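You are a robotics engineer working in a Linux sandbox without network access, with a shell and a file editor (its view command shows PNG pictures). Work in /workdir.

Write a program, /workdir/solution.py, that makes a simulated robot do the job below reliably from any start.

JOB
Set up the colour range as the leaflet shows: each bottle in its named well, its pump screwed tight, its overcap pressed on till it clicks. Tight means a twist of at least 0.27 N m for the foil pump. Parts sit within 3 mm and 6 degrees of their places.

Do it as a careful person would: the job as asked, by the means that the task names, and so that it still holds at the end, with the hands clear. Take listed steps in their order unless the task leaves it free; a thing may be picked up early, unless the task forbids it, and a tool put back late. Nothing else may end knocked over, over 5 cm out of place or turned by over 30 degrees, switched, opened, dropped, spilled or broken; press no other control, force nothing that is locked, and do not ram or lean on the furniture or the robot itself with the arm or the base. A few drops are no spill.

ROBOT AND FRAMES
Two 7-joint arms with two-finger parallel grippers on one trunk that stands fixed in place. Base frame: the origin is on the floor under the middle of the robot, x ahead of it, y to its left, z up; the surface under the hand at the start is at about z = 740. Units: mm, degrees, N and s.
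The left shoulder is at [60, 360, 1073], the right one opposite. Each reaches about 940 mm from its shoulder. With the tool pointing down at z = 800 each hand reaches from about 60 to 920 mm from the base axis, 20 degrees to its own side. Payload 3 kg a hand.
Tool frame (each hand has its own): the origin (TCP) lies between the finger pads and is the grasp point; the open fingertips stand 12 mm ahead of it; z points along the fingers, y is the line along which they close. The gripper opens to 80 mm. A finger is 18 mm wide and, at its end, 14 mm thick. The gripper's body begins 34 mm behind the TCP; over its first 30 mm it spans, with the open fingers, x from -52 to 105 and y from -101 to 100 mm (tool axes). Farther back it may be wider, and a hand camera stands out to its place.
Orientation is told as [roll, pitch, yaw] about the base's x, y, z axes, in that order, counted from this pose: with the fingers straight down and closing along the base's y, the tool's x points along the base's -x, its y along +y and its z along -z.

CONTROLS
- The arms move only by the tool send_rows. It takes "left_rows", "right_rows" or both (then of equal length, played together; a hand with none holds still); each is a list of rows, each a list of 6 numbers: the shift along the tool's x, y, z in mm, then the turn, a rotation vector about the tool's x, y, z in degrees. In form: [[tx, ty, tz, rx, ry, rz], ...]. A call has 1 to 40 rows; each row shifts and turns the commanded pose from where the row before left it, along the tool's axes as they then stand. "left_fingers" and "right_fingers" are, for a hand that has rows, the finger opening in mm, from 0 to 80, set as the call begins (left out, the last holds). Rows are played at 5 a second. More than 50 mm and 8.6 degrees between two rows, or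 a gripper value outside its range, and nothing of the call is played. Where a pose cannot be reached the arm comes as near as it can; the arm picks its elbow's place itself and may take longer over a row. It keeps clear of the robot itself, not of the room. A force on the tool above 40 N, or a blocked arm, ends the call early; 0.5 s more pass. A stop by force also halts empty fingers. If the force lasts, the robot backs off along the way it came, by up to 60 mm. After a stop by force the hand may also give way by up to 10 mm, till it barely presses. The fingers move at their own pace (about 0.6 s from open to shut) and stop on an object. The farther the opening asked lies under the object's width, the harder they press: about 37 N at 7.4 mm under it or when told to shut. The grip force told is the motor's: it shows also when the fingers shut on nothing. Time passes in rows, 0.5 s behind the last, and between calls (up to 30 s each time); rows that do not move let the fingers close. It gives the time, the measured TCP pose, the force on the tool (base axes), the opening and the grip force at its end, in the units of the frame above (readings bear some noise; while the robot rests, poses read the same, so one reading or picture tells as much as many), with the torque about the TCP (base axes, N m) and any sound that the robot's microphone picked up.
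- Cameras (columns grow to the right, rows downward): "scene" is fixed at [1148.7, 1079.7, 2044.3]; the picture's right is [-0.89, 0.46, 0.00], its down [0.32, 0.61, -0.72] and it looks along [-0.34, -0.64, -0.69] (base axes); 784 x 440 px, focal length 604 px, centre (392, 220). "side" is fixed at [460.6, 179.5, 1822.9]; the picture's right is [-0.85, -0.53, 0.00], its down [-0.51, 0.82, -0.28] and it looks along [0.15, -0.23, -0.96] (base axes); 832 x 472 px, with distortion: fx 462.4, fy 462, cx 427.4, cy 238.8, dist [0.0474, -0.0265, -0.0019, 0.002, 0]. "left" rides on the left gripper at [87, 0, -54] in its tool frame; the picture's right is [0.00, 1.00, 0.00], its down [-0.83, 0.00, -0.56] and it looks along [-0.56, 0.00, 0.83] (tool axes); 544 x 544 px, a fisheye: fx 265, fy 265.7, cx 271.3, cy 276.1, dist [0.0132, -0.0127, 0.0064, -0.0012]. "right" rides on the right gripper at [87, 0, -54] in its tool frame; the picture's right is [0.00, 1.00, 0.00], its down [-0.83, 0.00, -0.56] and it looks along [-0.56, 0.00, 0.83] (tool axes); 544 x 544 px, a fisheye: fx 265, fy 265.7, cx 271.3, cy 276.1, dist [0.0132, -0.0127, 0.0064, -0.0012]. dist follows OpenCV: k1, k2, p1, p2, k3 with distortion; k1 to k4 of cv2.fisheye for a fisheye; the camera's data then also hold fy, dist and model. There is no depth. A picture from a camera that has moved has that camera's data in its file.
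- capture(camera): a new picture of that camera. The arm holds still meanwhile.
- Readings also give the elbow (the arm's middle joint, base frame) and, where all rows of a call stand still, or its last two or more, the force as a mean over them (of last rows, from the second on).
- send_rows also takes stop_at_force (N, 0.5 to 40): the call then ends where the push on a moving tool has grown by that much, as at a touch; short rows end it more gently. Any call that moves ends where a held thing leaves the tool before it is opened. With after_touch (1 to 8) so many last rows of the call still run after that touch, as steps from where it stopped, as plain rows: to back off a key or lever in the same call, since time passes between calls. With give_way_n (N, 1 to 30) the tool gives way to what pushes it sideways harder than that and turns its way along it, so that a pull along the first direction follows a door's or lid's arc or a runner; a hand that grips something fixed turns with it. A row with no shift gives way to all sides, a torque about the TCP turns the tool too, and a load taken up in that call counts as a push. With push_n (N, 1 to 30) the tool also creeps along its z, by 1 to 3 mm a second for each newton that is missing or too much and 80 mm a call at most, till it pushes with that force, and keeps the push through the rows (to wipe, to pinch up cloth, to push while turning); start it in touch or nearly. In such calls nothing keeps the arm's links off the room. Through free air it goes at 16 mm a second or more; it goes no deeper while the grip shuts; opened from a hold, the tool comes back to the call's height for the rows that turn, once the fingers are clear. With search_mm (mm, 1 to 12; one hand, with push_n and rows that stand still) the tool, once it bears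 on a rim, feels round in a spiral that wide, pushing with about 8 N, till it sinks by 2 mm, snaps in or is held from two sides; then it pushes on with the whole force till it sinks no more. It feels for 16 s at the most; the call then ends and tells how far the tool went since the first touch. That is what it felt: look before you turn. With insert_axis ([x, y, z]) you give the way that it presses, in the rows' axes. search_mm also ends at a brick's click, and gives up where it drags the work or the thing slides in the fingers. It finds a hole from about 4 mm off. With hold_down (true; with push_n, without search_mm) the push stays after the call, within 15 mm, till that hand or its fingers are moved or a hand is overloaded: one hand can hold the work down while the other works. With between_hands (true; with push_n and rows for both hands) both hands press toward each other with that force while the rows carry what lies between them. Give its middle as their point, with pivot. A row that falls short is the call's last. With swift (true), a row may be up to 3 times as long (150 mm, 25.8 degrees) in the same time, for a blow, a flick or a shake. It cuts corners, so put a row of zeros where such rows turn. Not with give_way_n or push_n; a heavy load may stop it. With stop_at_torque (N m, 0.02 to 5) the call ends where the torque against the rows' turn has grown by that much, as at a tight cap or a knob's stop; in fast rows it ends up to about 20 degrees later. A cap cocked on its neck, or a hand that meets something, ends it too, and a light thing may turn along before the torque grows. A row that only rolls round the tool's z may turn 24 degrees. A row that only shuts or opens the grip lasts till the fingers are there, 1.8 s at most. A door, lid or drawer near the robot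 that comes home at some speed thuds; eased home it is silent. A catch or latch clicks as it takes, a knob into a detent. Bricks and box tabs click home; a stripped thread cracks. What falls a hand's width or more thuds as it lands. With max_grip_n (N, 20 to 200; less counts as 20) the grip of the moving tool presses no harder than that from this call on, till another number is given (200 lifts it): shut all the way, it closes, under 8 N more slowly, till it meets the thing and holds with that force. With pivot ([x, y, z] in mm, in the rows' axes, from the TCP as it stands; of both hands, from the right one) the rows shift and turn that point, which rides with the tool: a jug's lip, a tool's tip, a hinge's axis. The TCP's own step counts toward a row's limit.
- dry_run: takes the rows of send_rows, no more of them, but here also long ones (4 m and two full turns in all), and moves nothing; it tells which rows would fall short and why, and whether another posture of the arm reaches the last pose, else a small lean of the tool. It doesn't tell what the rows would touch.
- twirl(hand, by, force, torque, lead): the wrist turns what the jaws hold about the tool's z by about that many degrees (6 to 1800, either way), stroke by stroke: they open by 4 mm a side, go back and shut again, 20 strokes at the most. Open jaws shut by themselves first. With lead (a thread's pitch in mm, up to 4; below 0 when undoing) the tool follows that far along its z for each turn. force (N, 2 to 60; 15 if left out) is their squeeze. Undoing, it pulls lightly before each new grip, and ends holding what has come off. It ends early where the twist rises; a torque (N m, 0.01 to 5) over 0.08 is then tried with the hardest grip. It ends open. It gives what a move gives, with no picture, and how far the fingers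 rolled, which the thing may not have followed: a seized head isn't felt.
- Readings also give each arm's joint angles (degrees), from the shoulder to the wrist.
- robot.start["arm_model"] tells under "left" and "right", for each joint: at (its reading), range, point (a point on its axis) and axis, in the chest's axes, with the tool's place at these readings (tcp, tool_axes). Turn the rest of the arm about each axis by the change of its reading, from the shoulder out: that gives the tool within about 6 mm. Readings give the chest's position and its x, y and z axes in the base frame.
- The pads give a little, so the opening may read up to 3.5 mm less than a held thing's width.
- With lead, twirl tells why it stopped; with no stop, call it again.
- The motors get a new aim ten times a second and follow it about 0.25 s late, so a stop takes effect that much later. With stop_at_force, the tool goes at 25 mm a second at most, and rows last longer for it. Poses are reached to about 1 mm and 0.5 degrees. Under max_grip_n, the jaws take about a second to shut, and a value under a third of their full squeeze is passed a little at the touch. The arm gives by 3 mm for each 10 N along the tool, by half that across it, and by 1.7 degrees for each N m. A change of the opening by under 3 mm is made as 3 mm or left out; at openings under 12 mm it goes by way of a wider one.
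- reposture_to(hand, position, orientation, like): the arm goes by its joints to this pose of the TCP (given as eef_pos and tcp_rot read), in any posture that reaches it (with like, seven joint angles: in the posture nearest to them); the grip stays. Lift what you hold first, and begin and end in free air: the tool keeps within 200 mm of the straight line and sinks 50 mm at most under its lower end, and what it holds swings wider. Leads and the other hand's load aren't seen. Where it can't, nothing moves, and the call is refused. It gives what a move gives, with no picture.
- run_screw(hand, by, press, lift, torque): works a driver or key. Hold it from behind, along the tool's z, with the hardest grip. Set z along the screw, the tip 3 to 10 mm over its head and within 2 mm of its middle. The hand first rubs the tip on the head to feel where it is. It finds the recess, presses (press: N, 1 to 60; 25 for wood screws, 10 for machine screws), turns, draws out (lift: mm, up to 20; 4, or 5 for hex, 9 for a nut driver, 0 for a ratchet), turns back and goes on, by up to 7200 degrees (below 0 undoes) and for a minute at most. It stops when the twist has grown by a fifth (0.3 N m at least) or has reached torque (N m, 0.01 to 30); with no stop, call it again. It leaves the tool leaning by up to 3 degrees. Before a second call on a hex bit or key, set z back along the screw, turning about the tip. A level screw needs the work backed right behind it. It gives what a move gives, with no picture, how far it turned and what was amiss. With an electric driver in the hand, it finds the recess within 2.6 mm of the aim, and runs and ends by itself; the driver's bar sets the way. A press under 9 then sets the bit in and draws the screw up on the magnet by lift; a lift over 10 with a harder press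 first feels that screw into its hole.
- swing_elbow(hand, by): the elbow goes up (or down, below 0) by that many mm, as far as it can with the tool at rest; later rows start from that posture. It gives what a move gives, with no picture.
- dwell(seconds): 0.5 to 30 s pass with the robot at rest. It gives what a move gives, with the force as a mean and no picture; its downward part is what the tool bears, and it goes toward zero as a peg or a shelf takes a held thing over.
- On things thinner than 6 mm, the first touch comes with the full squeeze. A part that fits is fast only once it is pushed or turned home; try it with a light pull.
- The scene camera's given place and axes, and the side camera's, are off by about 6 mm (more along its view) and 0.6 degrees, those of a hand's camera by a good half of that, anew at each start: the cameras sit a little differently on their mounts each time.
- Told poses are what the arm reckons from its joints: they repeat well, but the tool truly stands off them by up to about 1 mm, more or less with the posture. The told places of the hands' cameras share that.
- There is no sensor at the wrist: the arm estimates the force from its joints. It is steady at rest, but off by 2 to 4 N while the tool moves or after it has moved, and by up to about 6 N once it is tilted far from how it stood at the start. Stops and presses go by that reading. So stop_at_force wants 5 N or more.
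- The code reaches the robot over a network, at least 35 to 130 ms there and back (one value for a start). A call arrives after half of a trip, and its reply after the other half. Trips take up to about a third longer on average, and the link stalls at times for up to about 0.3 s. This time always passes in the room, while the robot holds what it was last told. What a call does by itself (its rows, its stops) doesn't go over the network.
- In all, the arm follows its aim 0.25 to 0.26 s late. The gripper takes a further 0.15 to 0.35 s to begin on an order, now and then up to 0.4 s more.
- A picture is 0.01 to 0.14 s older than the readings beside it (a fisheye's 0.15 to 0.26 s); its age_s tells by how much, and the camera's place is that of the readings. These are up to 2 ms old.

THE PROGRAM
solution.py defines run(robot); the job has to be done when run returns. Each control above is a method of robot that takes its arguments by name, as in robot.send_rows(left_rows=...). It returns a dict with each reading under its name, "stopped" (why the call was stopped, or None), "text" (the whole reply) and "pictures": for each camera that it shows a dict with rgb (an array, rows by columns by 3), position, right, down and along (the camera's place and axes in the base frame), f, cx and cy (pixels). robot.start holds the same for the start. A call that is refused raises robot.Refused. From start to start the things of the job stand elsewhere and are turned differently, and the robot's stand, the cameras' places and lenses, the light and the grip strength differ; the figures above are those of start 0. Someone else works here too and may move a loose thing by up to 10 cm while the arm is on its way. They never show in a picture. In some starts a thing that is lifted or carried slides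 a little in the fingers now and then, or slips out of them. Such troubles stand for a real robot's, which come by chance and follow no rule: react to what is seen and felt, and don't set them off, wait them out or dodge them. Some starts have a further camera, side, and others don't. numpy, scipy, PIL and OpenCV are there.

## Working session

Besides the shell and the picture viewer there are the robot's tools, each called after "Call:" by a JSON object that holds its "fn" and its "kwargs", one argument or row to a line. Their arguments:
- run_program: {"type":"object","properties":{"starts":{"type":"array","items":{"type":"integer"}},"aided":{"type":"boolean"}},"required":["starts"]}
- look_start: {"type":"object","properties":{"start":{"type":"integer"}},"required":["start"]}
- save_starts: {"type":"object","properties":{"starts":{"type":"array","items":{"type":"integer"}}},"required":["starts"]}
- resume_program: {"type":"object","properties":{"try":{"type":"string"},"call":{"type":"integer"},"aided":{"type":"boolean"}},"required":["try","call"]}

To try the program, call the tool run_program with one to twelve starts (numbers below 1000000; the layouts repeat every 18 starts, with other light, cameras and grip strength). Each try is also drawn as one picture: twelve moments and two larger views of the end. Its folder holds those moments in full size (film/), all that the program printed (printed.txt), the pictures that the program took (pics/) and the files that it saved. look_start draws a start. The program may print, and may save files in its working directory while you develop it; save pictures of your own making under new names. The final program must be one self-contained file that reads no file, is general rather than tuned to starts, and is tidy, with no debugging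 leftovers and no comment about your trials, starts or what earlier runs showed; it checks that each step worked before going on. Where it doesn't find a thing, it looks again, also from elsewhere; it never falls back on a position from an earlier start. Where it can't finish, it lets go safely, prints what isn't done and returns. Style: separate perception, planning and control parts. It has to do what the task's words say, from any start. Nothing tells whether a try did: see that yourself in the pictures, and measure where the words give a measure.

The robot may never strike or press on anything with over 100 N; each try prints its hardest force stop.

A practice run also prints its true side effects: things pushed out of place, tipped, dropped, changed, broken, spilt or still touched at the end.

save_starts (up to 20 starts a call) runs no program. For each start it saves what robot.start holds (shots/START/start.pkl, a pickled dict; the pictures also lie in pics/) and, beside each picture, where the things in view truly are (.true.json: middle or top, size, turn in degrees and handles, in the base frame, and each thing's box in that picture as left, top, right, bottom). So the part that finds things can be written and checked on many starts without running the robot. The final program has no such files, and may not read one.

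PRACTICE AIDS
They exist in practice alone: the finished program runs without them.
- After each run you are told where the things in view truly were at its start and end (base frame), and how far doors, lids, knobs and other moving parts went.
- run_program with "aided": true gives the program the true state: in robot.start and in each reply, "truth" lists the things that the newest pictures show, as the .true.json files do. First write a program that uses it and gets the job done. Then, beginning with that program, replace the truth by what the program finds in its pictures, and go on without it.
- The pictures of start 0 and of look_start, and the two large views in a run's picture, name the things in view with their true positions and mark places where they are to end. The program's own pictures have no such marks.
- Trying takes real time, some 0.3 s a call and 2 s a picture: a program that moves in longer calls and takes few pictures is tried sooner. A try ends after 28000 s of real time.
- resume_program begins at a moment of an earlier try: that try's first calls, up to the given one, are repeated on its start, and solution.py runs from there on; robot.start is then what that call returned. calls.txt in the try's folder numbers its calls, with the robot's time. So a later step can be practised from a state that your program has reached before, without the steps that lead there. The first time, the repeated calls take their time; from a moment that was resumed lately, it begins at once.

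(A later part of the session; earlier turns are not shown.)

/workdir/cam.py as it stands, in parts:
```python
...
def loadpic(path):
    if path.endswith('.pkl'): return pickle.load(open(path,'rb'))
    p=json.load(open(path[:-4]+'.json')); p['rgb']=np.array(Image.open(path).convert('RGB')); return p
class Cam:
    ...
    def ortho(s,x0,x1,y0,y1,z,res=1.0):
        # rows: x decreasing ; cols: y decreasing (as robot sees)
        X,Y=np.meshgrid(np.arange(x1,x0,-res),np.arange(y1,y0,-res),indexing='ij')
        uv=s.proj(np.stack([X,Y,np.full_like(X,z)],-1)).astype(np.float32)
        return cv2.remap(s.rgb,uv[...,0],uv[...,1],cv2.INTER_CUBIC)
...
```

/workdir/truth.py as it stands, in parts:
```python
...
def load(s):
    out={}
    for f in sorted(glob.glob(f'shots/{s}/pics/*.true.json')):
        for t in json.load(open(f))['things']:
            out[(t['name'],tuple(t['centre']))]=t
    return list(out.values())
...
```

Call:
{"fn": "run_program", "kwargs": {
  "starts": [9,10,11,12,13,14,15,16,17],
  "aided": true
}}

```text
start 9: the program ran to its end; ended at 28 s after 29 calls; force stops 0; side effects: none; picture: runs/004_start9/film.png
truly, at the start (base frame, mm): display bottle middle [478.0, 291.0, 812.0], turned 105.0 degrees; display bottle middle [554.0, -74.0, 812.0], turned 94.0 degrees; display bottle middle [488.0, 190.0, 812.0], turned 27.0 degrees; display bottle middle [667.0, 239.0, 812.0], turned 47.0 degrees; display bottle middle [558.0, 161.0, 812.0], turned -59.0 degrees; foil pump middle [537.0, -326.0, 829.0], turned -90.0 degrees; pump overcap middle [716.0, 52.0, 761.0], turned 154.0 degrees; foil pump middle [537.0, -376.0, 829.0], turned -90.0 degrees; pump overcap middle [489.0, -52.0, 761.0], turned 9.0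 degrees; foil pump middle [537.0, -426.0, 829.0], turned -90.0 degrees; pump overcap middle [644.0, 159.0, 761.0], turned 104.0 degrees; foil pump middle [537.0, -476.0, 829.0], turned -90.0 degrees; pump overcap middle [518.0, -203.0, 761.0], turned -167.0 degrees; foil pump middle [537.0, -526.0, 829.0], turned -90.0 degrees; pump overcap middle [532.0, 89.0, 761.0], turned -147.0 degrees; first foil pump head middle [537.0, -326.0, 901.0], slid to -0.0 (shut 0.0, open 5.0)
truly, at the end (base frame, mm): display bottle middle [478.0, 291.0, 812.0], turned 105.0 degrees; display bottle middle [554.0, -74.0, 812.0], turned 94.0 degrees; display bottle middle [488.0, 190.0, 812.0], turned 27.0 degrees; display bottle middle [667.0, 239.0, 812.0], turned 47.0 degrees; display bottle middle [558.0, 161.0, 812.0], turned -59.0 degrees; foil pump middle [537.0, -326.0, 829.0], turned -90.0 degrees; pump overcap middle [716.0, 52.0, 761.0], turned 154.0 degrees; foil pump middle [537.0, -376.0, 829.0], turned -90.0 degrees; pump overcap middle [489.0, -52.0, 761.0], turned 9.0 degrees; foil pump middle [537.0, -426.0, 829.0], turned -90.0 degrees; pump overcap middle [644.0, 159.0, 761.0], turned 104.0 degrees; foil pump middle [537.0, -476.0, 829.0], turned -90.0 degrees; pump overcap middle [518.0, -203.0, 761.0], turned -167.0 degrees; foil pump middle [537.0, -526.0, 829.0], turned -90.0 degrees; pump overcap middle [532.0, 89.0, 761.0], turned -147.0 degrees; third foil pump head middle [537.0, -426.0, 901.0], slid to -0.0 (shut 0.0, open 5.0)
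truly, parts that move: first foil pump head slides from 0 (shut) to 5 (open) mm: -0 at the start, -0 to -0 on the way, -0 at the end; third foil pump head slides from 0 (shut) to 5 (open) mm: -0 at the start, -0 to -0 on the way, -0 at the end; fourth foil pump head slides from 0 (shut) to 5 (open) mm: -0 at the start, -0 to -0 on the way, -0 at the end

start 10: the program ran to its end; ended at 30 s after 29 calls; force stops 0; side effects: none; picture: runs/004_start10/film.png
truly, at the start (base frame, mm): display bottle middle [549.0, 85.0, 812.0], turned -104.0 degrees; display bottle middle [655.0, 293.0, 812.0], turned -36.0 degrees; display bottle middle [698.0, 183.0, 812.0], turned -168.0 degrees; display bottle middle [722.0, 46.0, 812.0], turned 2.0 degrees; display bottle middle [695.0, 424.0, 759.0], turned -10.0 degrees; foil pump middle [537.0, -276.0, 829.0], turned -90.0 degrees; pump overcap middle [695.0, 133.0, 761.0], turned -115.0 degrees; foil pump middle [537.0, -326.0, 829.0], turned -90.0 degrees; pump overcap middle [464.0, 125.0, 761.0], turned 75.0 degrees; foil pump middle [537.0, -376.0, 829.0], turned -90.0 degrees; pump overcap middle [505.0, -44.0, 761.0], turned 78.0 degrees; foil pump middle [537.0, -426.0, 829.0], turned -90.0 degrees; pump overcap middle [503.0, 169.0, 761.0], turned -105.0 degrees; foil pump middle [537.0, -476.0, 829.0], turned -90.0 degrees; pump overcap middle [566.0, -171.0, 761.0], turned 56.0 degrees; first foil pump head middle [537.0, -276.0, 901.0], slid to -0.0 (shut 0.0, open 5.0)
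truly, at the end (base frame, mm): display bottle middle [549.0, 85.0, 812.0], turned -104.0 degrees; display bottle middle [655.0, 293.0, 812.0], turned -36.0 degrees; display bottle middle [698.0, 183.0, 812.0], turned -168.0 degrees; display bottle middle [722.0, 46.0, 812.0], turned 2.0 degrees; display bottle middle [695.0, 424.0, 759.0], turned -10.0 degrees; foil pump middle [537.0, -276.0, 829.0], turned -90.0 degrees; pump overcap middle [695.0, 133.0, 761.0], turned -115.0 degrees; foil pump middle [537.0, -326.0, 829.0], turned -90.0 degrees; pump overcap middle [464.0, 125.0, 761.0], turned 75.0 degrees; foil pump middle [537.0, -376.0, 829.0], turned -90.0 degrees; pump overcap middle [505.0, -44.0, 761.0], turned 78.0 degrees; foil pump middle [537.0, -426.0, 829.0], turned -90.0 degrees; pump overcap middle [503.0, 169.0, 761.0], turned -105.0 degrees; foil pump middle [537.0, -476.0, 829.0], turned -90.0 degrees; pump overcap middle [566.0, -171.0, 761.0], turned 56.0 degrees; third foil pump head middle [537.0, -376.0, 901.0], slid to -0.0 (shut 0.0, open 5.0)
truly, parts that move: first foil pump head slides from 0 (shut) to 5 (open) mm: -0 at the start, -0 to -0 on the way, -0 at the end; fourth foil pump head slides from 0 (shut) to 5 (open) mm: -0 at the start, -0 to -0 on the way, -0 at the end; third foil pump head slides from 0 (shut) to 5 (open) mm: -0 at the start, -0 to -0 on the way, -0 at the end

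start 11: the program ran to its end; ended at 30 s after 29 calls; force stops 0; side effects: none; picture: runs/004_start11/film.png
truly, at the start (base frame, mm): display bottle middle [677.0, 139.0, 812.0], turned 94.0 degrees; display bottle middle [488.0, -54.0, 812.0], turned 160.0 degrees; display bottle middle [459.0, 472.0, 758.0], turned 180.0 degrees; display bottle middle [691.0, 360.0, 812.0], turned 70.0 degrees; display bottle middle [619.0, 369.0, 812.0], turned -11.0 degrees; foil pump middle [487.0, -226.0, 829.0], turned -90.0 degrees; pump overcap middle [556.0, 268.0, 761.0], turned -90.0 degrees; foil pump middle [487.0, -276.0, 829.0], turned -90.0 degrees; pump overcap middle [431.0, 311.0, 761.0], turned 103.0 degrees; foil pump middle [487.0, -326.0, 829.0], turned -90.0 degrees; pump overcap middle [595.0, 241.0, 761.0], turned -42.0 degrees; foil pump middle [487.0, -376.0, 829.0], turned -90.0 degrees; pump overcap middle [412.0, 173.0, 761.0], turned -174.0 degrees; foil pump middle [487.0, -426.0, 829.0], turned -90.0 degrees; pump overcap middle [408.0, -97.0, 761.0], turned 123.0 degrees; first foil pump head middle [487.0, -226.0, 901.0], slid to -0.0 (shut 0.0, open 5.0)
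truly, at the end (base frame, mm): display bottle middle [677.0, 139.0, 812.0], turned 94.0 degrees; display bottle middle [488.0, -54.0, 812.0], turned 160.0 degrees; display bottle middle [459.0, 472.0, 758.0], turned 180.0 degrees; display bottle middle [691.0, 360.0, 812.0], turned 70.0 degrees; display bottle middle [619.0, 369.0, 812.0], turned -11.0 degrees; foil pump middle [487.0, -226.0, 829.0], turned -90.0 degrees; pump overcap middle [556.0, 268.0, 761.0], turned -90.0 degrees; foil pump middle [487.0, -276.0, 829.0], turned -90.0 degrees; pump overcap middle [431.0, 311.0, 761.0], turned 103.0 degrees; foil pump middle [487.0, -326.0, 829.0], turned -90.0 degrees; pump overcap middle [595.0, 241.0, 761.0], turned -42.0 degrees; foil pump middle [487.0, -376.0, 829.0], turned -90.0 degrees; pump overcap middle [412.0, 173.0, 761.0], turned -174.0 degrees; foil pump middle [487.0, -426.0, 829.0], turned -90.0 degrees; pump overcap middle [408.0, -97.0, 761.0], turned 123.0 degrees; third foil pump head middle [487.0, -326.0, 901.0], slid to -0.0 (shut 0.0, open 5.0)
truly, parts that move: first foil pump head slides from 0 (shut) to 5 (open) mm: -0 at the start, -0 to -0 on the way, -0 at the end; fifth foil pump head slides from 0 (shut) to 5 (open) mm: -0 at the start, -0 to -0 on the way, -0 at the end; fourth foil pump head slides from 0 (shut) to 5 (open) mm: -0 at the start, -0 to -0 on the way, -0 at the end; third foil pump head slides from 0 (shut) to 5 (open) mm: -0 at the start, -0 to -0 on the way, -0 at the end

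start 12: the program ran to its end; ended at 32 s after 29 calls; force stops 0; side effects: none; picture: runs/004_start12/film.png
truly, at the start (base frame, mm): display bottle middle [484.0, 229.0, 812.0], turned 62.0 degrees; display bottle middle [748.0, 363.0, 812.0], turned -67.0 degrees; display bottle middle [512.0, 78.0, 812.0], turned 73.0 degrees; display bottle middle [475.0, 395.0, 812.0], turned 149.0 degrees; display bottle middle [551.0, 409.0, 812.0], turned -137.0 degrees; foil pump middle [537.0, -226.0, 829.0], turned -90.0 degrees; pump overcap middle [451.0, 132.0, 761.0], turned -122.0 degrees; foil pump middle [537.0, -276.0, 829.0], turned -90.0 degrees; pump overcap middle [681.0, 313.0, 761.0], turned -109.0 degrees; foil pump middle [537.0, -326.0, 829.0], turned -90.0 degrees; pump overcap middle [686.0, 356.0, 761.0], turned 74.0 degrees; foil pump middle [537.0, -376.0, 829.0], turned -90.0 degrees; pump overcap middle [502.0, -81.0, 761.0], turned 65.0 degrees; foil pump middle [537.0, -426.0, 829.0], turned -90.0 degrees; pump overcap middle [526.0, 155.0, 761.0], turned -56.0 degrees; first foil pump head middle [537.0, -226.0, 901.0], slid to -0.0 (shut 0.0, open 5.0)
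truly, at the end (base frame, mm): display bottle middle [484.0, 229.0, 812.0], turned 62.0 degrees; display bottle middle [748.0, 363.0, 812.0], turned -67.0 degrees; display bottle middle [512.0, 78.0, 812.0], turned 73.0 degrees; display bottle middle [475.0, 395.0, 812.0], turned 149.0 degrees; display bottle middle [551.0, 409.0, 812.0], turned -137.0 degrees; foil pump middle [537.0, -226.0, 829.0], turned -90.0 degrees; pump overcap middle [451.0, 132.0, 761.0], turned -122.0 degrees; foil pump middle [537.0, -276.0, 829.0], turned -90.0 degrees; pump overcap middle [681.0, 313.0, 761.0], turned -109.0 degrees; foil pump middle [537.0, -326.0, 829.0], turned -90.0 degrees; pump overcap middle [686.0, 356.0, 761.0], turned 74.0 degrees; foil pump middle [537.0, -376.0, 829.0], turned -90.0 degrees; pump overcap middle [502.0, -81.0, 761.0], turned 65.0 degrees; foil pump middle [537.0, -426.0, 829.0], turned -90.0 degrees; pump overcap middle [526.0, 155.0, 761.0], turned -56.0 degrees; third foil pump head middle [537.0, -326.0, 901.0], slid to -0.0 (shut 0.0, open 5.0)
truly, parts that move: first foil pump head slides from 0 (shut) to 5 (open) mm: -0 at the start, -0 to -0 on the way, -0 at the end; fifth foil pump head slides from 0 (shut) to 5 (open) mm: -0 at the start, -0 to -0 on the way, -0 at the end; fourth foil pump head slides from 0 (shut) to 5 (open) mm: -0 at the start, -0 to -0 on the way, -0 at the end; third foil pump head slides from 0 (shut) to 5 (open) mm: -0 at the start, -0 to -0 on the way, -0 at the end

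start 13: the program ran to its end; ended at 34 s after 29 calls; force stops 0; side effects: none; picture: runs/004_start13/film.png
truly, at the start (base frame, mm): display bottle middle [622.0, 242.0, 812.0], turned 73.0 degrees; display bottle middle [533.0, 258.0, 812.0], turned -62.0 degrees; display bottle middle [678.0, -43.0, 812.0], turned -100.0 degrees; display bottle middle [685.0, 200.0, 812.0], turned 104.0 degrees; display bottle middle [539.0, 199.0, 812.0], turned 97.0 degrees; foil pump middle [487.0, -326.0, 829.0], turned -90.0 degrees; pump overcap middle [474.0, 288.0, 761.0], turned 152.0 degrees; foil pump middle [487.0, -376.0, 829.0], turned -90.0 degrees; pump overcap middle [689.0, 151.0, 761.0], turned -5.0 degrees; foil pump middle [487.0, -426.0, 829.0], turned -90.0 degrees; pump overcap middle [420.0, 48.0, 761.0], turned 0.0 degrees; foil pump middle [487.0, -476.0, 829.0], turned -90.0 degrees; pump overcap middle [582.0, 101.0, 761.0], turned 177.0 degrees; foil pump middle [487.0, -526.0, 829.0], turned -90.0 degrees; pump overcap middle [483.0, 0.0, 761.0], turned 127.0 degrees; first foil pump head middle [487.0, -326.0, 901.0], slid to -0.0 (shut 0.0, open 5.0)
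truly, at the end (base frame, mm): display bottle middle [622.0, 242.0, 812.0], turned 73.0 degrees; display bottle middle [533.0, 258.0, 812.0], turned -62.0 degrees; display bottle middle [678.0, -43.0, 812.0], turned -100.0 degrees; display bottle middle [685.0, 200.0, 812.0], turned 104.0 degrees; display bottle middle [539.0, 199.0, 812.0], turned 97.0 degrees; foil pump middle [487.0, -326.0, 829.0], turned -90.0 degrees; pump overcap middle [474.0, 288.0, 761.0], turned 152.0 degrees; foil pump middle [487.0, -376.0, 829.0], turned -90.0 degrees; pump overcap middle [689.0, 151.0, 761.0], turned -5.0 degrees; foil pump middle [487.0, -426.0, 829.0], turned -90.0 degrees; pump overcap middle [420.0, 48.0, 761.0], turned 0.0 degrees; foil pump middle [487.0, -476.0, 829.0], turned -90.0 degrees; pump overcap middle [582.0, 101.0, 761.0], turned 177.0 degrees; foil pump middle [487.0, -526.0, 829.0], turned -90.0 degrees; pump overcap middle [483.0, 0.0, 761.0], turned 127.0 degrees; third foil pump head middle [487.0, -426.0, 901.0], slid to -0.0 (shut 0.0, open 5.0)
truly, parts that move: first foil pump head slides from 0 (shut) to 5 (open) mm: -0 at the start, -0 to -0 on the way, -0 at the end; third foil pump head slides from 0 (shut) to 5 (open) mm: -0 at the start, -0 to -0 on the way, -0 at the end; fourth foil pump head slides from 0 (shut) to 5 (open) mm: -0 at the start, -0 to -0 on the way, -0 at the end

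start 14: the program ran to its end; ended at 30 s after 29 calls; force stops 0; side effects: none; picture: runs/004_start14/film.png
truly, at the start (base frame, mm): display bottle middle [516.0, 98.0, 812.0], turned 141.0 degrees; display bottle middle [475.0, 393.0, 812.0], turned 168.0 degrees; display bottle middle [430.0, -9.0, 812.0], turned 15.0 degrees; display bottle middle [572.0, 216.0, 812.0], turned 14.0 degrees; display bottle middle [776.0, 260.0, 759.0], turned 98.0 degrees; foil pump middle [487.0, -226.0, 829.0], turned -90.0 degrees; pump overcap middle [425.0, 406.0, 761.0], turned 139.0 degrees; foil pump middle [487.0, -276.0, 829.0], turned -90.0 degrees; pump overcap middle [412.0, 309.0, 761.0], turned 177.0 degrees; foil pump middle [487.0, -326.0, 829.0], turned -90.0 degrees; pump overcap middle [434.0, 86.0, 761.0], turned 1.0 degrees; foil pump middle [487.0, -376.0, 829.0], turned -90.0 degrees; pump overcap middle [684.0, 319.0, 761.0], turned 81.0 degrees; foil pump middle [487.0, -426.0, 829.0], turned -90.0 degrees; pump overcap middle [671.0, 32.0, 761.0], turned -57.0 degrees; first foil pump head middle [487.0, -226.0, 901.0], slid to -0.0 (shut 0.0, open 5.0)
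truly, at the end (base frame, mm): display bottle middle [516.0, 98.0, 812.0], turned 141.0 degrees; display bottle middle [475.0, 393.0, 812.0], turned 168.0 degrees; display bottle middle [430.0, -9.0, 812.0], turned 15.0 degrees; display bottle middle [572.0, 216.0, 812.0], turned 14.0 degrees; display bottle middle [776.0, 260.0, 759.0], turned 98.0 degrees; foil pump middle [487.0, -226.0, 829.0], turned -90.0 degrees; pump overcap middle [425.0, 406.0, 761.0], turned 139.0 degrees; foil pump middle [487.0, -276.0, 829.0], turned -90.0 degrees; pump overcap middle [412.0, 309.0, 761.0], turned 177.0 degrees; foil pump middle [487.0, -326.0, 829.0], turned -90.0 degrees; pump overcap middle [434.0, 86.0, 761.0], turned 1.0 degrees; foil pump middle [487.0, -376.0, 829.0], turned -90.0 degrees; pump overcap middle [684.0, 319.0, 761.0], turned 81.0 degrees; foil pump middle [487.0, -426.0, 829.0], turned -90.0 degrees; pump overcap middle [671.0, 32.0, 761.0], turned -57.0 degrees; third foil pump head middle [487.0, -326.0, 901.0], slid to -0.0 (shut 0.0, open 5.0)
truly, parts that move: first foil pump head slides from 0 (shut) to 5 (open) mm: -0 at the start, -0 to -0 on the way, -0 at the end; fifth foil pump head slides from 0 (shut) to 5 (open) mm: -0 at the start, -0 to -0 on the way, -0 at the end; fourth foil pump head slides from 0 (shut) to 5 (open) mm: -0 at the start, -0 to -0 on the way, -0 at the end; third foil pump head slides from 0 (shut) to 5 (open) mm: -0 at the start, -0 to -0 on the way, -0 at the end

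start 15: the program ran to its end; ended at 31 s after 29 calls; force stops 0; side effects: none; picture: runs/004_start15/film.png
truly, at the start (base frame, mm): display bottle middle [577.0, 183.0, 812.0], turned -116.0 degrees; display bottle middle [806.0, 297.0, 812.0], turned 8.0 degrees; display bottle middle [618.0, 29.0, 812.0], turned -73.0 degrees; display bottle middle [633.0, 364.0, 812.0], turned 170.0 degrees; display bottle middle [530.0, 73.0, 812.0], turned 51.0 degrees; foil pump middle [587.0, -226.0, 829.0], turned -90.0 degrees; pump overcap middle [501.0, 166.0, 761.0], turned -49.0 degrees; foil pump middle [587.0, -276.0, 829.0], turned -90.0 degrees; pump overcap middle [573.0, 366.0, 761.0], turned 108.0 degrees; foil pump middle [587.0, -326.0, 829.0], turned -90.0 degrees; pump overcap middle [503.0, 264.0, 761.0], turned -89.0 degrees; foil pump middle [587.0, -376.0, 829.0], turned -90.0 degrees; pump overcap middle [516.0, -135.0, 761.0], turned -88.0 degrees; foil pump middle [587.0, -426.0, 829.0], turned -90.0 degrees; pump overcap middle [509.0, 372.0, 761.0], turned -178.0 degrees; first foil pump head middle [587.0, -226.0, 901.0], slid to -0.0 (shut 0.0, open 5.0)
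truly, at the end (base frame, mm): display bottle middle [577.0, 183.0, 812.0], turned -116.0 degrees; display bottle middle [806.0, 297.0, 812.0], turned 8.0 degrees; display bottle middle [618.0, 29.0, 812.0], turned -73.0 degrees; display bottle middle [633.0, 364.0, 812.0], turned 170.0 degrees; display bottle middle [530.0, 73.0, 812.0], turned 51.0 degrees; foil pump middle [587.0, -226.0, 829.0], turned -90.0 degrees; pump overcap middle [501.0, 166.0, 761.0], turned -49.0 degrees; foil pump middle [587.0, -276.0, 829.0], turned -90.0 degrees; pump overcap middle [573.0, 366.0, 761.0], turned 108.0 degrees; foil pump middle [587.0, -326.0, 829.0], turned -90.0 degrees; pump overcap middle [503.0, 264.0, 761.0], turned -89.0 degrees; foil pump middle [587.0, -376.0, 829.0], turned -90.0 degrees; pump overcap middle [516.0, -135.0, 761.0], turned -88.0 degrees; foil pump middle [587.0, -426.0, 829.0], turned -90.0 degrees; pump overcap middle [509.0, 372.0, 761.0], turned -178.0 degrees; third foil pump head middle [587.0, -326.0, 901.0], slid to -0.0 (shut 0.0, open 5.0)
truly, parts that move: first foil pump head slides from 0 (shut) to 5 (open) mm: -0 at the start, -0 to -0 on the way, -0 at the end; fifth foil pump head slides from 0 (shut) to 5 (open) mm: -0 at the start, -0 to -0 on the way, -0 at the end; fourth foil pump head slides from 0 (shut) to 5 (open) mm: -0 at the start, -0 to -0 on the way, -0 at the end; third foil pump head slides from 0 (shut) to 5 (open) mm: -0 at the start, -0 to -0 on the way, -0 at the end

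start 16: the program ran to its end; ended at 30 s after 29 calls; force stops 0; side effects: none; picture: runs/004_start16/film.png
truly, at the start (base frame, mm): display bottle middle [545.0, -53.0, 812.0], turned 30.0 degrees; display bottle middle [487.0, 245.0, 812.0], turned -21.0 degrees; display bottle middle [516.0, 25.0, 812.0], turned 141.0 degrees; display bottle middle [621.0, 366.0, 812.0], turned 69.0 degrees; display bottle middle [824.0, 353.0, 758.0], turned -90.0 degrees; foil pump middle [537.0, -226.0, 829.0], turned -90.0 degrees; pump overcap middle [681.0, 163.0, 761.0], turned 27.0 degrees; foil pump middle [537.0, -276.0, 829.0], turned -90.0 degrees; pump overcap middle [850.0, 233.0, 752.0], turned 13.0 degrees; foil pump middle [537.0, -326.0, 829.0], turned -90.0 degrees; pump overcap middle [708.0, 357.0, 761.0], turned -14.0 degrees; foil pump middle [537.0, -376.0, 829.0], turned -90.0 degrees; pump overcap middle [521.0, 80.0, 761.0], turned 177.0 degrees; foil pump middle [537.0, -426.0, 829.0], turned -90.0 degrees; pump overcap middle [459.0, 401.0, 761.0], turned -19.0 degrees; second foil pump head middle [537.0, -276.0, 901.0], slid to -0.0 (shut 0.0, open 5.0)
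truly, at the end (base frame, mm): display bottle middle [545.0, -53.0, 812.0], turned 30.0 degrees; display bottle middle [487.0, 245.0, 812.0], turned -21.0 degrees; display bottle middle [516.0, 25.0, 812.0], turned 141.0 degrees; display bottle middle [621.0, 366.0, 812.0], turned 69.0 degrees; display bottle middle [824.0, 353.0, 758.0], turned -90.0 degrees; foil pump middle [537.0, -226.0, 829.0], turned -90.0 degrees; pump overcap middle [681.0, 163.0, 761.0], turned 27.0 degrees; foil pump middle [537.0, -276.0, 829.0], turned -90.0 degrees; pump overcap middle [850.0, 233.0, 752.0], turned 13.0 degrees; foil pump middle [537.0, -326.0, 829.0], turned -90.0 degrees; pump overcap middle [708.0, 357.0, 761.0], turned -14.0 degrees; foil pump middle [537.0, -376.0, 829.0], turned -90.0 degrees; pump overcap middle [521.0, 80.0, 761.0], turned 177.0 degrees; foil pump middle [537.0, -426.0, 829.0], turned -90.0 degrees; pump overcap middle [459.0, 401.0, 761.0], turned -19.0 degrees; third foil pump head middle [537.0, -326.0, 901.0], slid to -0.0 (shut 0.0, open 5.0)
truly, parts that move: second foil pump head slides from 0 (shut) to 5 (open) mm: -0 at the start, -0 to -0 on the way, -0 at the end; fifth foil pump head slides from 0 (shut) to 5 (open) mm: -0 at the start, -0 to -0 on the way, -0 at the end; fourth foil pump head slides from 0 (shut) to 5 (open) mm: -0 at the start, -0 to -0 on the way, -0 at the end; first foil pump head slides from 0 (shut) to 5 (open) mm: -0 at the start, -0 to -0 on the way, -0 at the end; third foil pump head slides from 0 (shut) to 5 (open) mm: -0 at the start, -0 to -0 on the way, -0 at the end

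start 17: the program ran to its end; ended at 32 s after 29 calls; force stops 0; side effects: none; picture: runs/004_start17/film.png
truly, at the start (base frame, mm): display bottle middle [465.0, 83.0, 812.0], turned -112.0 degrees; display bottle middle [655.0, 185.0, 812.0], turned -18.0 degrees; display bottle middle [587.0, 202.0, 812.0], turned 146.0 degrees; display bottle middle [633.0, -3.0, 812.0], turned -142.0 degrees; display bottle middle [531.0, 128.0, 812.0], turned 92.0 degrees; foil pump middle [437.0, -326.0, 829.0], turned -90.0 degrees; pump overcap middle [613.0, 283.0, 761.0], turned 152.0 degrees; foil pump middle [437.0, -376.0, 829.0], turned -90.0 degrees; pump overcap middle [434.0, -78.0, 761.0], turned -164.0 degrees; foil pump middle [437.0, -426.0, 829.0], turned -90.0 degrees; pump overcap middle [604.0, 109.0, 761.0], turned -105.0 degrees; foil pump middle [437.0, -476.0, 829.0], turned -90.0 degrees; pump overcap middle [363.0, 218.0, 761.0], turned 161.0 degrees; foil pump middle [437.0, -526.0, 829.0], turned -90.0 degrees; pump overcap middle [452.0, -154.0, 761.0], turned -112.0 degrees; first foil pump head middle [437.0, -326.0, 901.0], slid to -0.0 (shut 0.0, open 5.0)
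truly, at the end (base frame, mm): display bottle middle [465.0, 83.0, 812.0], turned -112.0 degrees; display bottle middle [655.0, 185.0, 812.0], turned -18.0 degrees; display bottle middle [587.0, 202.0, 812.0], turned 146.0 degrees; display bottle middle [633.0, -3.0, 812.0], turned -142.0 degrees; display bottle middle [531.0, 128.0, 812.0], turned 92.0 degrees; foil pump middle [437.0, -326.0, 829.0], turned -90.0 degrees; pump overcap middle [613.0, 283.0, 761.0], turned 152.0 degrees; foil pump middle [437.0, -376.0, 829.0], turned -90.0 degrees; pump overcap middle [434.0, -78.0, 761.0], turned -164.0 degrees; foil pump middle [437.0, -426.0, 829.0], turned -90.0 degrees; pump overcap middle [604.0, 109.0, 761.0], turned -105.0 degrees; foil pump middle [437.0, -476.0, 829.0], turned -90.0 degrees; pump overcap middle [363.0, 218.0, 761.0], turned 161.0 degrees; foil pump middle [437.0, -526.0, 829.0], turned -90.0 degrees; pump overcap middle [452.0, -154.0, 761.0], turned -112.0 degrees; third foil pump head middle [437.0, -426.0, 901.0], slid to -0.0 (shut 0.0, open 5.0)
truly, parts that move: first foil pump head slides from 0 (shut) to 5 (open) mm: -0 at the start, -0 to -0 on the way, -0 at the end; third foil pump head slides from 0 (shut) to 5 (open) mm: -0 at the start, -0 to -0 on the way, -0 at the end; fourth foil pump head slides from 0 (shut) to 5 (open) mm: -0 at the start, -0 to -0 on the way, -0 at the end
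```

```bash
cd /workdir; mkdir -p sv; for s in $(seq 0 17); do ln -sfn $(ls -d /workdir/runs/00[34]_start$s) sv/$s; done; python3 - <<'E'
from cam import *
ims=[]
for s in range(18):
    T=json.load(open(f'sv/{s}/truth.json')); rx=[t['centre'][0] for t in T if t['name']=='foil pump'][0]
    c=Cam(loadpic(f'sv/{s}/L8.pkl'))
    im=c.ortho(rx+30,rx+170,-220,200,778,0.8).copy()
    cv2.putText(im,str(s),(3,15),0,0.6,(255,0,0),2); ims.append(im)
Image.fromarray(np.vstack([np.hstack(ims[i:i+3]) for i in range(0,18,3)])).save('v/a.png')
E
```

```text
(no output)
```

View /workdir/v/a.png

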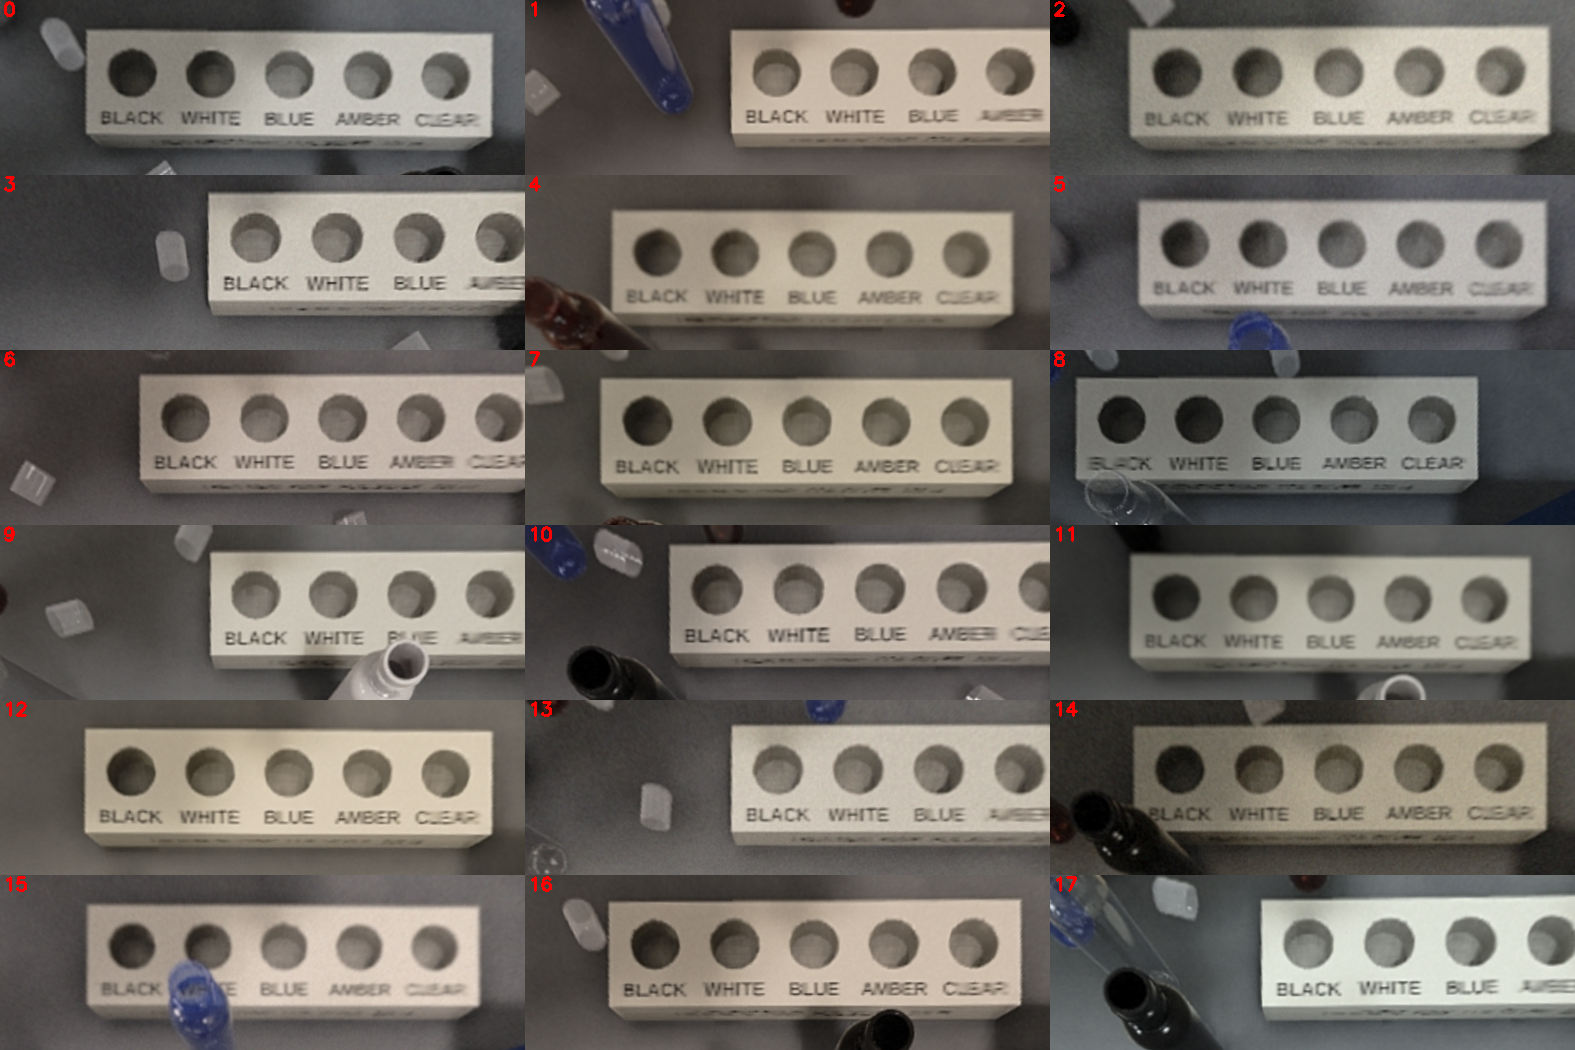

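```bash
cd /workdir; cat > base.py <<'E'
import numpy as np, math, json, pickle
from scipy.spatial.transform import Rotation as Rot
from PIL import Image
def print(*a):
    with open('log.txt','a') as f: f.write(' '.join(str(x) for x in a)+'\n')
R0=np.diag([-1.,1.,-1.])
def rpy2R(rpy): return Rot.from_euler('xyz',rpy,degrees=True).as_matrix()@R0
def R2rpy(R): return Rot.from_matrix(R@R0).as_euler('xyz',degrees=True)
def rows_between(p0,Ra,p1,Rb,step=45.,ang=8.):
    rv=Rot.from_matrix(Ra.T@Rb).as_rotvec()
    n=max(1,int(math.ceil(max(np.linalg.norm(p1-p0)/step,np.degrees(np.linalg.norm(rv))/ang))))
    rows=[];R=Ra
    dR=Rot.from_rotvec(rv/n).as_matrix()
    for i in range(n):
        rows.append([*map(float,R.T@((p1-p0)/n)),*map(float,np.degrees(rv/n))]); R=R@dR
    return rows
class Bot:
    def __init__(s,robot):
        s.r=robot; s.last=robot.start; s.cmd={h:s.pose(h) for h in ('left','right')}
    def pose(s,h): return np.array(s.last[h+'_eef_pos'],float),rpy2R(s.last[h+'_tcp_rot'])
    def sync(s,h): s.cmd[h]=s.pose(h)
    def show(s,h,tag=''):
        l=s.last
        known=('time','left_','right_','chest','left j','right j')
        extra=[x for x in l['text'].split('\n') if not x.startswith(known)]
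        print(tag,h[0],'t',l['time'],'p',l[h+'_eef_pos'],'r',l[h+'_tcp_rot'],'F',l[h+'_ft_force'],'T',l[h+'_torque'],'w',l[h+'_width'],'g',l[h+'_grip_force'],extra or '')
    def move(s,h,p=None,R=None,fingers=None,step=45.,ang=8.,tag='',hold=0,**kw):
        p0,Ra=s.cmd[h]
        p=p0 if p is None else np.array(p,float)
        R=Ra if R is None else (rpy2R(R) if np.ndim(R)==1 else R)
        rows=rows_between(p0,Ra,p,R,step,ang)+[[0]*6]*hold
        s.cmd[h]=(p,R)
        while rows:
            a={h+'_rows':rows[:40],**kw}
            if fingers is not None: a[h+'_fingers']=fingers
            s.last=s.r.send_rows(**a); rows=rows[40:]
            if s.last['stopped']: s.sync(h); break
        if np.linalg.norm(s.pose(h)[0]-p)>5: s.sync(h)
        s.show(h,tag)
        return s.last
    def call(s,h,name,**kw):
        s.last=getattr(s.r,name)(**kw); s.show(h,name); return s.last
    def snap(s,cam,name):
        r=s.r.capture(camera=cam); p=dict(r['pictures'][cam]); p['truth']=r.get('truth')
        p['reading']={k:v for k,v in s.last.items() if k not in('pictures','truth')}
        p['own']={k:v for k,v in r.items() if k not in('pictures','truth')}
        Image.fromarray(p['rgb']).save(name+'.png'); pickle.dump(p,open(name+'.pkl','wb'))
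        return p
    def truth(s,name,near):
        T=[t for t in s.last['truth'] if t['name']==name]
        t=min(T,key=lambda t:np.linalg.norm(np.array(t['centre'][:len(near)])-near))
        return {k:t[k] for k in ('centre','yaw','tilt','foot_top_z') if k in t}
E
cat > ex3.py <<'E'
def run(robot):
    b=Bot(robot)
    T=robot.start['truth']; json.dump(T,open('truth.json','w'))
    rx=[t['centre'][0] for t in T if t['name']=='foil pump'][0]
    ry=max(t['centre'][1] for t in T if t['name']=='foil pump')
    c=np.array([rx+110,ry+198,778.])
    b.move('right',[450,-450,1100],[0,0,0])
    for h,sg in (('left',1),('right',-1)):
        for i,(d,r) in enumerate([((-60,60,250),(0,0,0)),((-60,60,170),(0,0,0)),((20,20,170),(0,20,0)),((-30,0,170),(0,0,-70)),((-30,60,220),(0,0,-70)),((-20,20,170),(0,0,70)),((-40,40,170),(-25,0,0)),((-40,80,250),(0,-15,0))]):
            b.move(h,c+np.array(d)*[1,sg,1],np.array(r)*[sg,1,sg]); 
            if i<3:
                for k in range(3): b.call(h,'dwell',seconds=0.5)
            else: b.call(h,'dwell',seconds=0.5)
            b.snap(h,f'{h}{i}')
        b.move(h,[450,sg*400,1100],[0,0,0])
E
cat base.py ex3.py > solution.py
```

```text
(no output)
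```

Call:
{"fn": "run_program", "kwargs": {
  "starts": [7,12],
  "aided": true
}}

```text
start 7: the program ran to its end; ended at 71 s after 63 calls; force stops 0; side effects: none; picture: runs/005_start7/film.png
truly, at the start (base frame, mm): display bottle middle [478.0, 131.0, 812.0], turned -11.0 degrees; display bottle middle [699.0, 346.0, 812.0], turned -84.0 degrees; display bottle middle [504.0, 276.0, 812.0], turned 12.0 degrees; display bottle middle [481.0, 68.0, 812.0], turned -154.0 degrees; display bottle middle [547.0, 397.0, 812.0], turned 66.0 degrees; foil pump middle [487.0, -226.0, 829.0], turned -90.0 degrees; pump overcap middle [425.0, 87.0, 761.0], turned 25.0 degrees; foil pump middle [487.0, -276.0, 829.0], turned -90.0 degrees; pump overcap middle [691.0, 135.0, 761.0], turned -172.0 degrees; foil pump middle [487.0, -326.0, 829.0], turned -90.0 degrees; pump overcap middle [645.0, 197.0, 761.0], turned -85.0 degrees; foil pump middle [487.0, -376.0, 829.0], turned -90.0 degrees; pump overcap middle [447.0, 9.0, 761.0], turned -64.0 degrees; foil pump middle [487.0, -426.0, 829.0], turned -90.0 degrees; pump overcap middle [474.0, -117.0, 761.0], turned 27.0 degrees; second foil pump head middle [487.0, -276.0, 901.0], slid to -0.0 (shut 0.0, open 5.0)
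truly, at the end (base frame, mm): display bottle middle [478.0, 131.0, 812.0], turned -11.0 degrees; display bottle middle [699.0, 346.0, 812.0], turned -84.0 degrees; display bottle middle [504.0, 276.0, 812.0], turned 12.0 degrees; display bottle middle [481.0, 68.0, 812.0], turned -154.0 degrees; display bottle middle [547.0, 397.0, 812.0], turned 66.0 degrees; foil pump middle [487.0, -226.0, 829.0], turned -90.0 degrees; pump overcap middle [425.0, 87.0, 761.0], turned 25.0 degrees; foil pump middle [487.0, -276.0, 829.0], turned -90.0 degrees; pump overcap middle [691.0, 135.0, 761.0], turned -172.0 degrees; foil pump middle [487.0, -326.0, 829.0], turned -90.0 degrees; pump overcap middle [645.0, 197.0, 761.0], turned -85.0 degrees; foil pump middle [487.0, -376.0, 829.0], turned -90.0 degrees; pump overcap middle [447.0, 9.0, 761.0], turned -64.0 degrees; foil pump middle [487.0, -426.0, 829.0], turned -90.0 degrees; pump overcap middle [474.0, -117.0, 761.0], turned 27.0 degrees; fourth foil pump head middle [487.0, -376.0, 901.0], slid to -0.0 (shut 0.0, open 5.0)
truly, parts that move: second foil pump head slides from 0 (shut) to 5 (open) mm: -0 at the start, -0 to -0 on the way, -0 at the end; fifth foil pump head slides from 0 (shut) to 5 (open) mm: -0 at the start, -0 to -0 on the way, -0 at the end; first foil pump head slides from 0 (shut) to 5 (open) mm: -0 at the start, -0 to -0 on the way, -0 at the end; fourth foil pump head slides from 0 (shut) to 5 (open) mm: -0 at the start, -0 to -0 on the way, -0 at the end

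start 12: the program ran to its end; ended at 76 s after 63 calls; force stops 0; side effects: none; picture: runs/005_start12/film.png
truly, at the start (base frame, mm): display bottle middle [484.0, 229.0, 812.0], turned 62.0 degrees; display bottle middle [748.0, 363.0, 812.0], turned -67.0 degrees; display bottle middle [512.0, 78.0, 812.0], turned 73.0 degrees; display bottle middle [475.0, 395.0, 812.0], turned 149.0 degrees; display bottle middle [551.0, 409.0, 812.0], turned -137.0 degrees; foil pump middle [537.0, -226.0, 829.0], turned -90.0 degrees; pump overcap middle [451.0, 132.0, 761.0], turned -122.0 degrees; foil pump middle [537.0, -276.0, 829.0], turned -90.0 degrees; pump overcap middle [681.0, 313.0, 761.0], turned -109.0 degrees; foil pump middle [537.0, -326.0, 829.0], turned -90.0 degrees; pump overcap middle [686.0, 356.0, 761.0], turned 74.0 degrees; foil pump middle [537.0, -376.0, 829.0], turned -90.0 degrees; pump overcap middle [502.0, -81.0, 761.0], turned 65.0 degrees; foil pump middle [537.0, -426.0, 829.0], turned -90.0 degrees; pump overcap middle [526.0, 155.0, 761.0], turned -56.0 degrees; first foil pump head middle [537.0, -226.0, 901.0], slid to -0.0 (shut 0.0, open 5.0)
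truly, at the end (base frame, mm): display bottle middle [484.0, 229.0, 812.0], turned 62.0 degrees; display bottle middle [748.0, 363.0, 812.0], turned -67.0 degrees; display bottle middle [512.0, 78.0, 812.0], turned 73.0 degrees; display bottle middle [475.0, 395.0, 812.0], turned 149.0 degrees; display bottle middle [551.0, 409.0, 812.0], turned -137.0 degrees; foil pump middle [537.0, -226.0, 829.0], turned -90.0 degrees; pump overcap middle [451.0, 132.0, 761.0], turned -122.0 degrees; foil pump middle [537.0, -276.0, 829.0], turned -90.0 degrees; pump overcap middle [681.0, 313.0, 761.0], turned -109.0 degrees; foil pump middle [537.0, -326.0, 829.0], turned -90.0 degrees; pump overcap middle [686.0, 356.0, 761.0], turned 74.0 degrees; foil pump middle [537.0, -376.0, 829.0], turned -90.0 degrees; pump overcap middle [502.0, -81.0, 761.0], turned 65.0 degrees; foil pump middle [537.0, -426.0, 829.0], turned -90.0 degrees; pump overcap middle [526.0, 155.0, 761.0], turned -56.0 degrees; fourth foil pump head middle [537.0, -376.0, 901.0], slid to -0.0 (shut 0.0, open 5.0)
truly, parts that move: first foil pump head slides from 0 (shut) to 5 (open) mm: -0 at the start, -0 to -0 on the way, -0 at the end; fifth foil pump head slides from 0 (shut) to 5 (open) mm: -0 at the start, -0 to -0 on the way, -0 at the end; fourth foil pump head slides from 0 (shut) to 5 (open) mm: -0 at the start, -0 to -0 on the way, -0 at the end
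```

```bash
cd /workdir; head -24 runs/005_start7/log.txt | cut -c1-110; python3 -c "
from cam import *
for s in (7,12):
  p=loadpic(f'runs/005_start{s}/left3.pkl'); print({k:v for k,v in p.items() if k not in('rgb','truth','reading','own')}, list(p['own']))
"
```

```text
 r t 1.8 p [449.6, -449.9, 1100.0] r [0.2, 0.0, 0.1] F [-0.5, 1.7, 1.7] T [-0.05, 0.02, -0.12] w 80.0 g 0.2 
 l t 3.5 p [537.0, 31.6, 1028.0] r [0.2, 0.0, 0.1] F [1.6, 1.0, -0.2] T [-0.17, 0.23, -0.01] w 80.0 g 0.0 
dwell l t 4.6 p [537.1, 32.2, 1028.1] r [0.0, 0.0, 0.0] F [1.4, 0.8, 0.8] T [-0.21, 0.22, 0.01] w 80.0 g 0.0 
dwell l t 5.6 p [537.1, 32.2, 1028.0] r [0.0, 0.0, 0.0] F [1.4, 0.8, 0.7] T [-0.22, 0.22, 0.0] w 80.0 g 0.0 
dwell l t 6.7 p [537.1, 32.2, 1028.1] r [0.0, 0.0, 0.0] F [1.4, 0.9, 0.7] T [-0.23, 0.21, 0.02] w 80.0 g 0.0 
 l t 7.8 p [538.0, 31.8, 948.1] r [0.0, 0.0, 0.0] F [2.0, 0.9, 1.4] T [0.01, 0.12, 0.08] w 80.0 g 0.0 
dwell l t 8.9 p [537.2, 32.4, 947.5] r [0.0, 0.0, 0.0] F [1.7, 1.0, 1.3] T [-0.05, 0.07, 0.12] w 80.0 g 0.0 
dwell l t 9.9 p [537.2, 32.4, 947.5] r [0.0, 0.0, 0.0] F [1.7, 1.0, 1.2] T [-0.06, 0.08, 0.1] w 80.0 g 0.1 
dwell l t 11.0 p [537.2, 32.4, 947.5] r [0.0, 0.0, 0.0] F [1.8, 1.0, 1.2] T [-0.04, 0.07, 0.11] w 80.0 g 0.0 
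 l t 12.3 p [616.9, -7.4, 948.0] r [-0.1, 20.0, -0.2] F [1.3, -0.6, 1.5] T [0.21, 0.06, 0.08] w 80.0 g 0.1 
dwell l t 13.4 p [616.9, -7.5, 947.4] r [-0.1, 19.8, -0.2] F [1.5, -0.2, 1.1] T [0.09, 0.1, 0.12] w 80.0 g 0.0
dwell l t 14.4 p [616.9, -7.5, 947.5] r [-0.1, 19.8, -0.2] F [1.4, -0.3, 1.2] T [0.1, 0.08, 0.09] w 80.0 g 0.2
dwell l t 15.5 p [616.9, -7.5, 947.4] r [-0.1, 19.8, -0.2] F [1.5, -0.2, 1.2] T [0.1, 0.09, 0.11] w 80.0 g 0.1
 l t 18.2 p [566.3, -28.3, 947.9] r [0.1, 0.0, -70.3] F [2.6, 0.3, 0.5] T [0.06, 0.08, -0.05] w 80.0 g 0.0 
dwell l t 19.3 p [567.1, -27.6, 948.0] r [0.0, 0.0, -70.0] F [2.7, 0.6, 0.8] T [0.02, 0.1, -0.03] w 80.0 g 0.1
 l t 20.5 p [567.8, 32.4, 997.8] r [0.0, -0.1, -70.0] F [2.0, 1.1, 1.6] T [0.06, 0.11, 0.1] w 80.0 g 0.0 
dwell l t 21.5 p [567.0, 32.2, 998.2] r [0.0, 0.0, -70.0] F [1.8, 2.2, 1.2] T [-0.11, 0.07, 0.07] w 80.0 g 0.1
 l t 25.9 p [577.0, -7.6, 947.2] r [0.0, -0.1, 70.2] F [2.3, 1.1, 0.9] T [0.05, 0.08, -0.12] w 80.0 g 0.0 
dwell l t 26.9 p [576.8, -8.0, 947.6] r [0.0, -0.2, 69.9] F [2.5, 1.5, 0.9] T [0.0, 0.1, -0.11] w 80.0 g 0.0 
 l t 29.6 p [556.7, 12.2, 947.5] r [-25.2, 0.0, -0.2] F [1.9, 1.5, 2.0] T [0.0, 0.28, 0.04] w 80.0 g 0.1 
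dwell l t 30.7 p [557.1, 12.3, 947.7] r [-25.2, 0.1, 0.0] F [1.9, 1.3, 2.1] T [-0.02, 0.26, 0.01] w 80.0 g 0.1
 l t 32.4 p [557.6, 52.5, 1027.9] r [0.0, -15.1, 0.1] F [1.6, 1.3, 1.7] T [0.05, 0.12, -0.05] w 80.0 g 0.1 
dwell l t 33.5 p [557.6, 52.4, 1027.6] r [-0.1, -15.0, 0.0] F [1.8, 1.4, 1.6] T [0.06, 0.15, -0.05] w 80.0 g 0
 l t 36.1 p [450.0, 400.9, 1099.9] r [-0.2, 0.1, 0.1] F [1.2, -0.2, 0.2] T [0.11, -0.12, 0.02] w 80.0 g 0.0 
{'position': array([ 537.4,   55.1, 1001.3]), 'right': array([ 0.9395,  0.3424, -0.    ]), 'down': array([ 0.2834, -0.7773,  0.5616]), 'along': array([ 0.1923, -0.5277, -0.8273]), 'f': 265.0, 'cx': 271.3, 'cy': 276.1, 'fy': 265.7, 'dist': array([ 0.0132, -0.0127,  0.0064, -0.0012]), 'model': 'fisheye', 'age_s': 0.232} ['stopped', 'text', 'taken']
{'position': array([ 587.6,   54.9, 1001.7]), 'right': array([ 0.9412,  0.3378, -0.0038]), 'down': array([ 0.2811, -0.7769,  0.5635]), 'along': array([ 0.1874, -0.5314, -0.8261]), 'f': 265.0, 'cx': 271.3, 'cy': 276.1, 'fy': 265.7, 'dist': array([ 0.0132, -0.0127,  0.0064, -0.0012]), 'model': 'fisheye', 'age_s': 0.182} ['stopped', 'text', 'taken']
```

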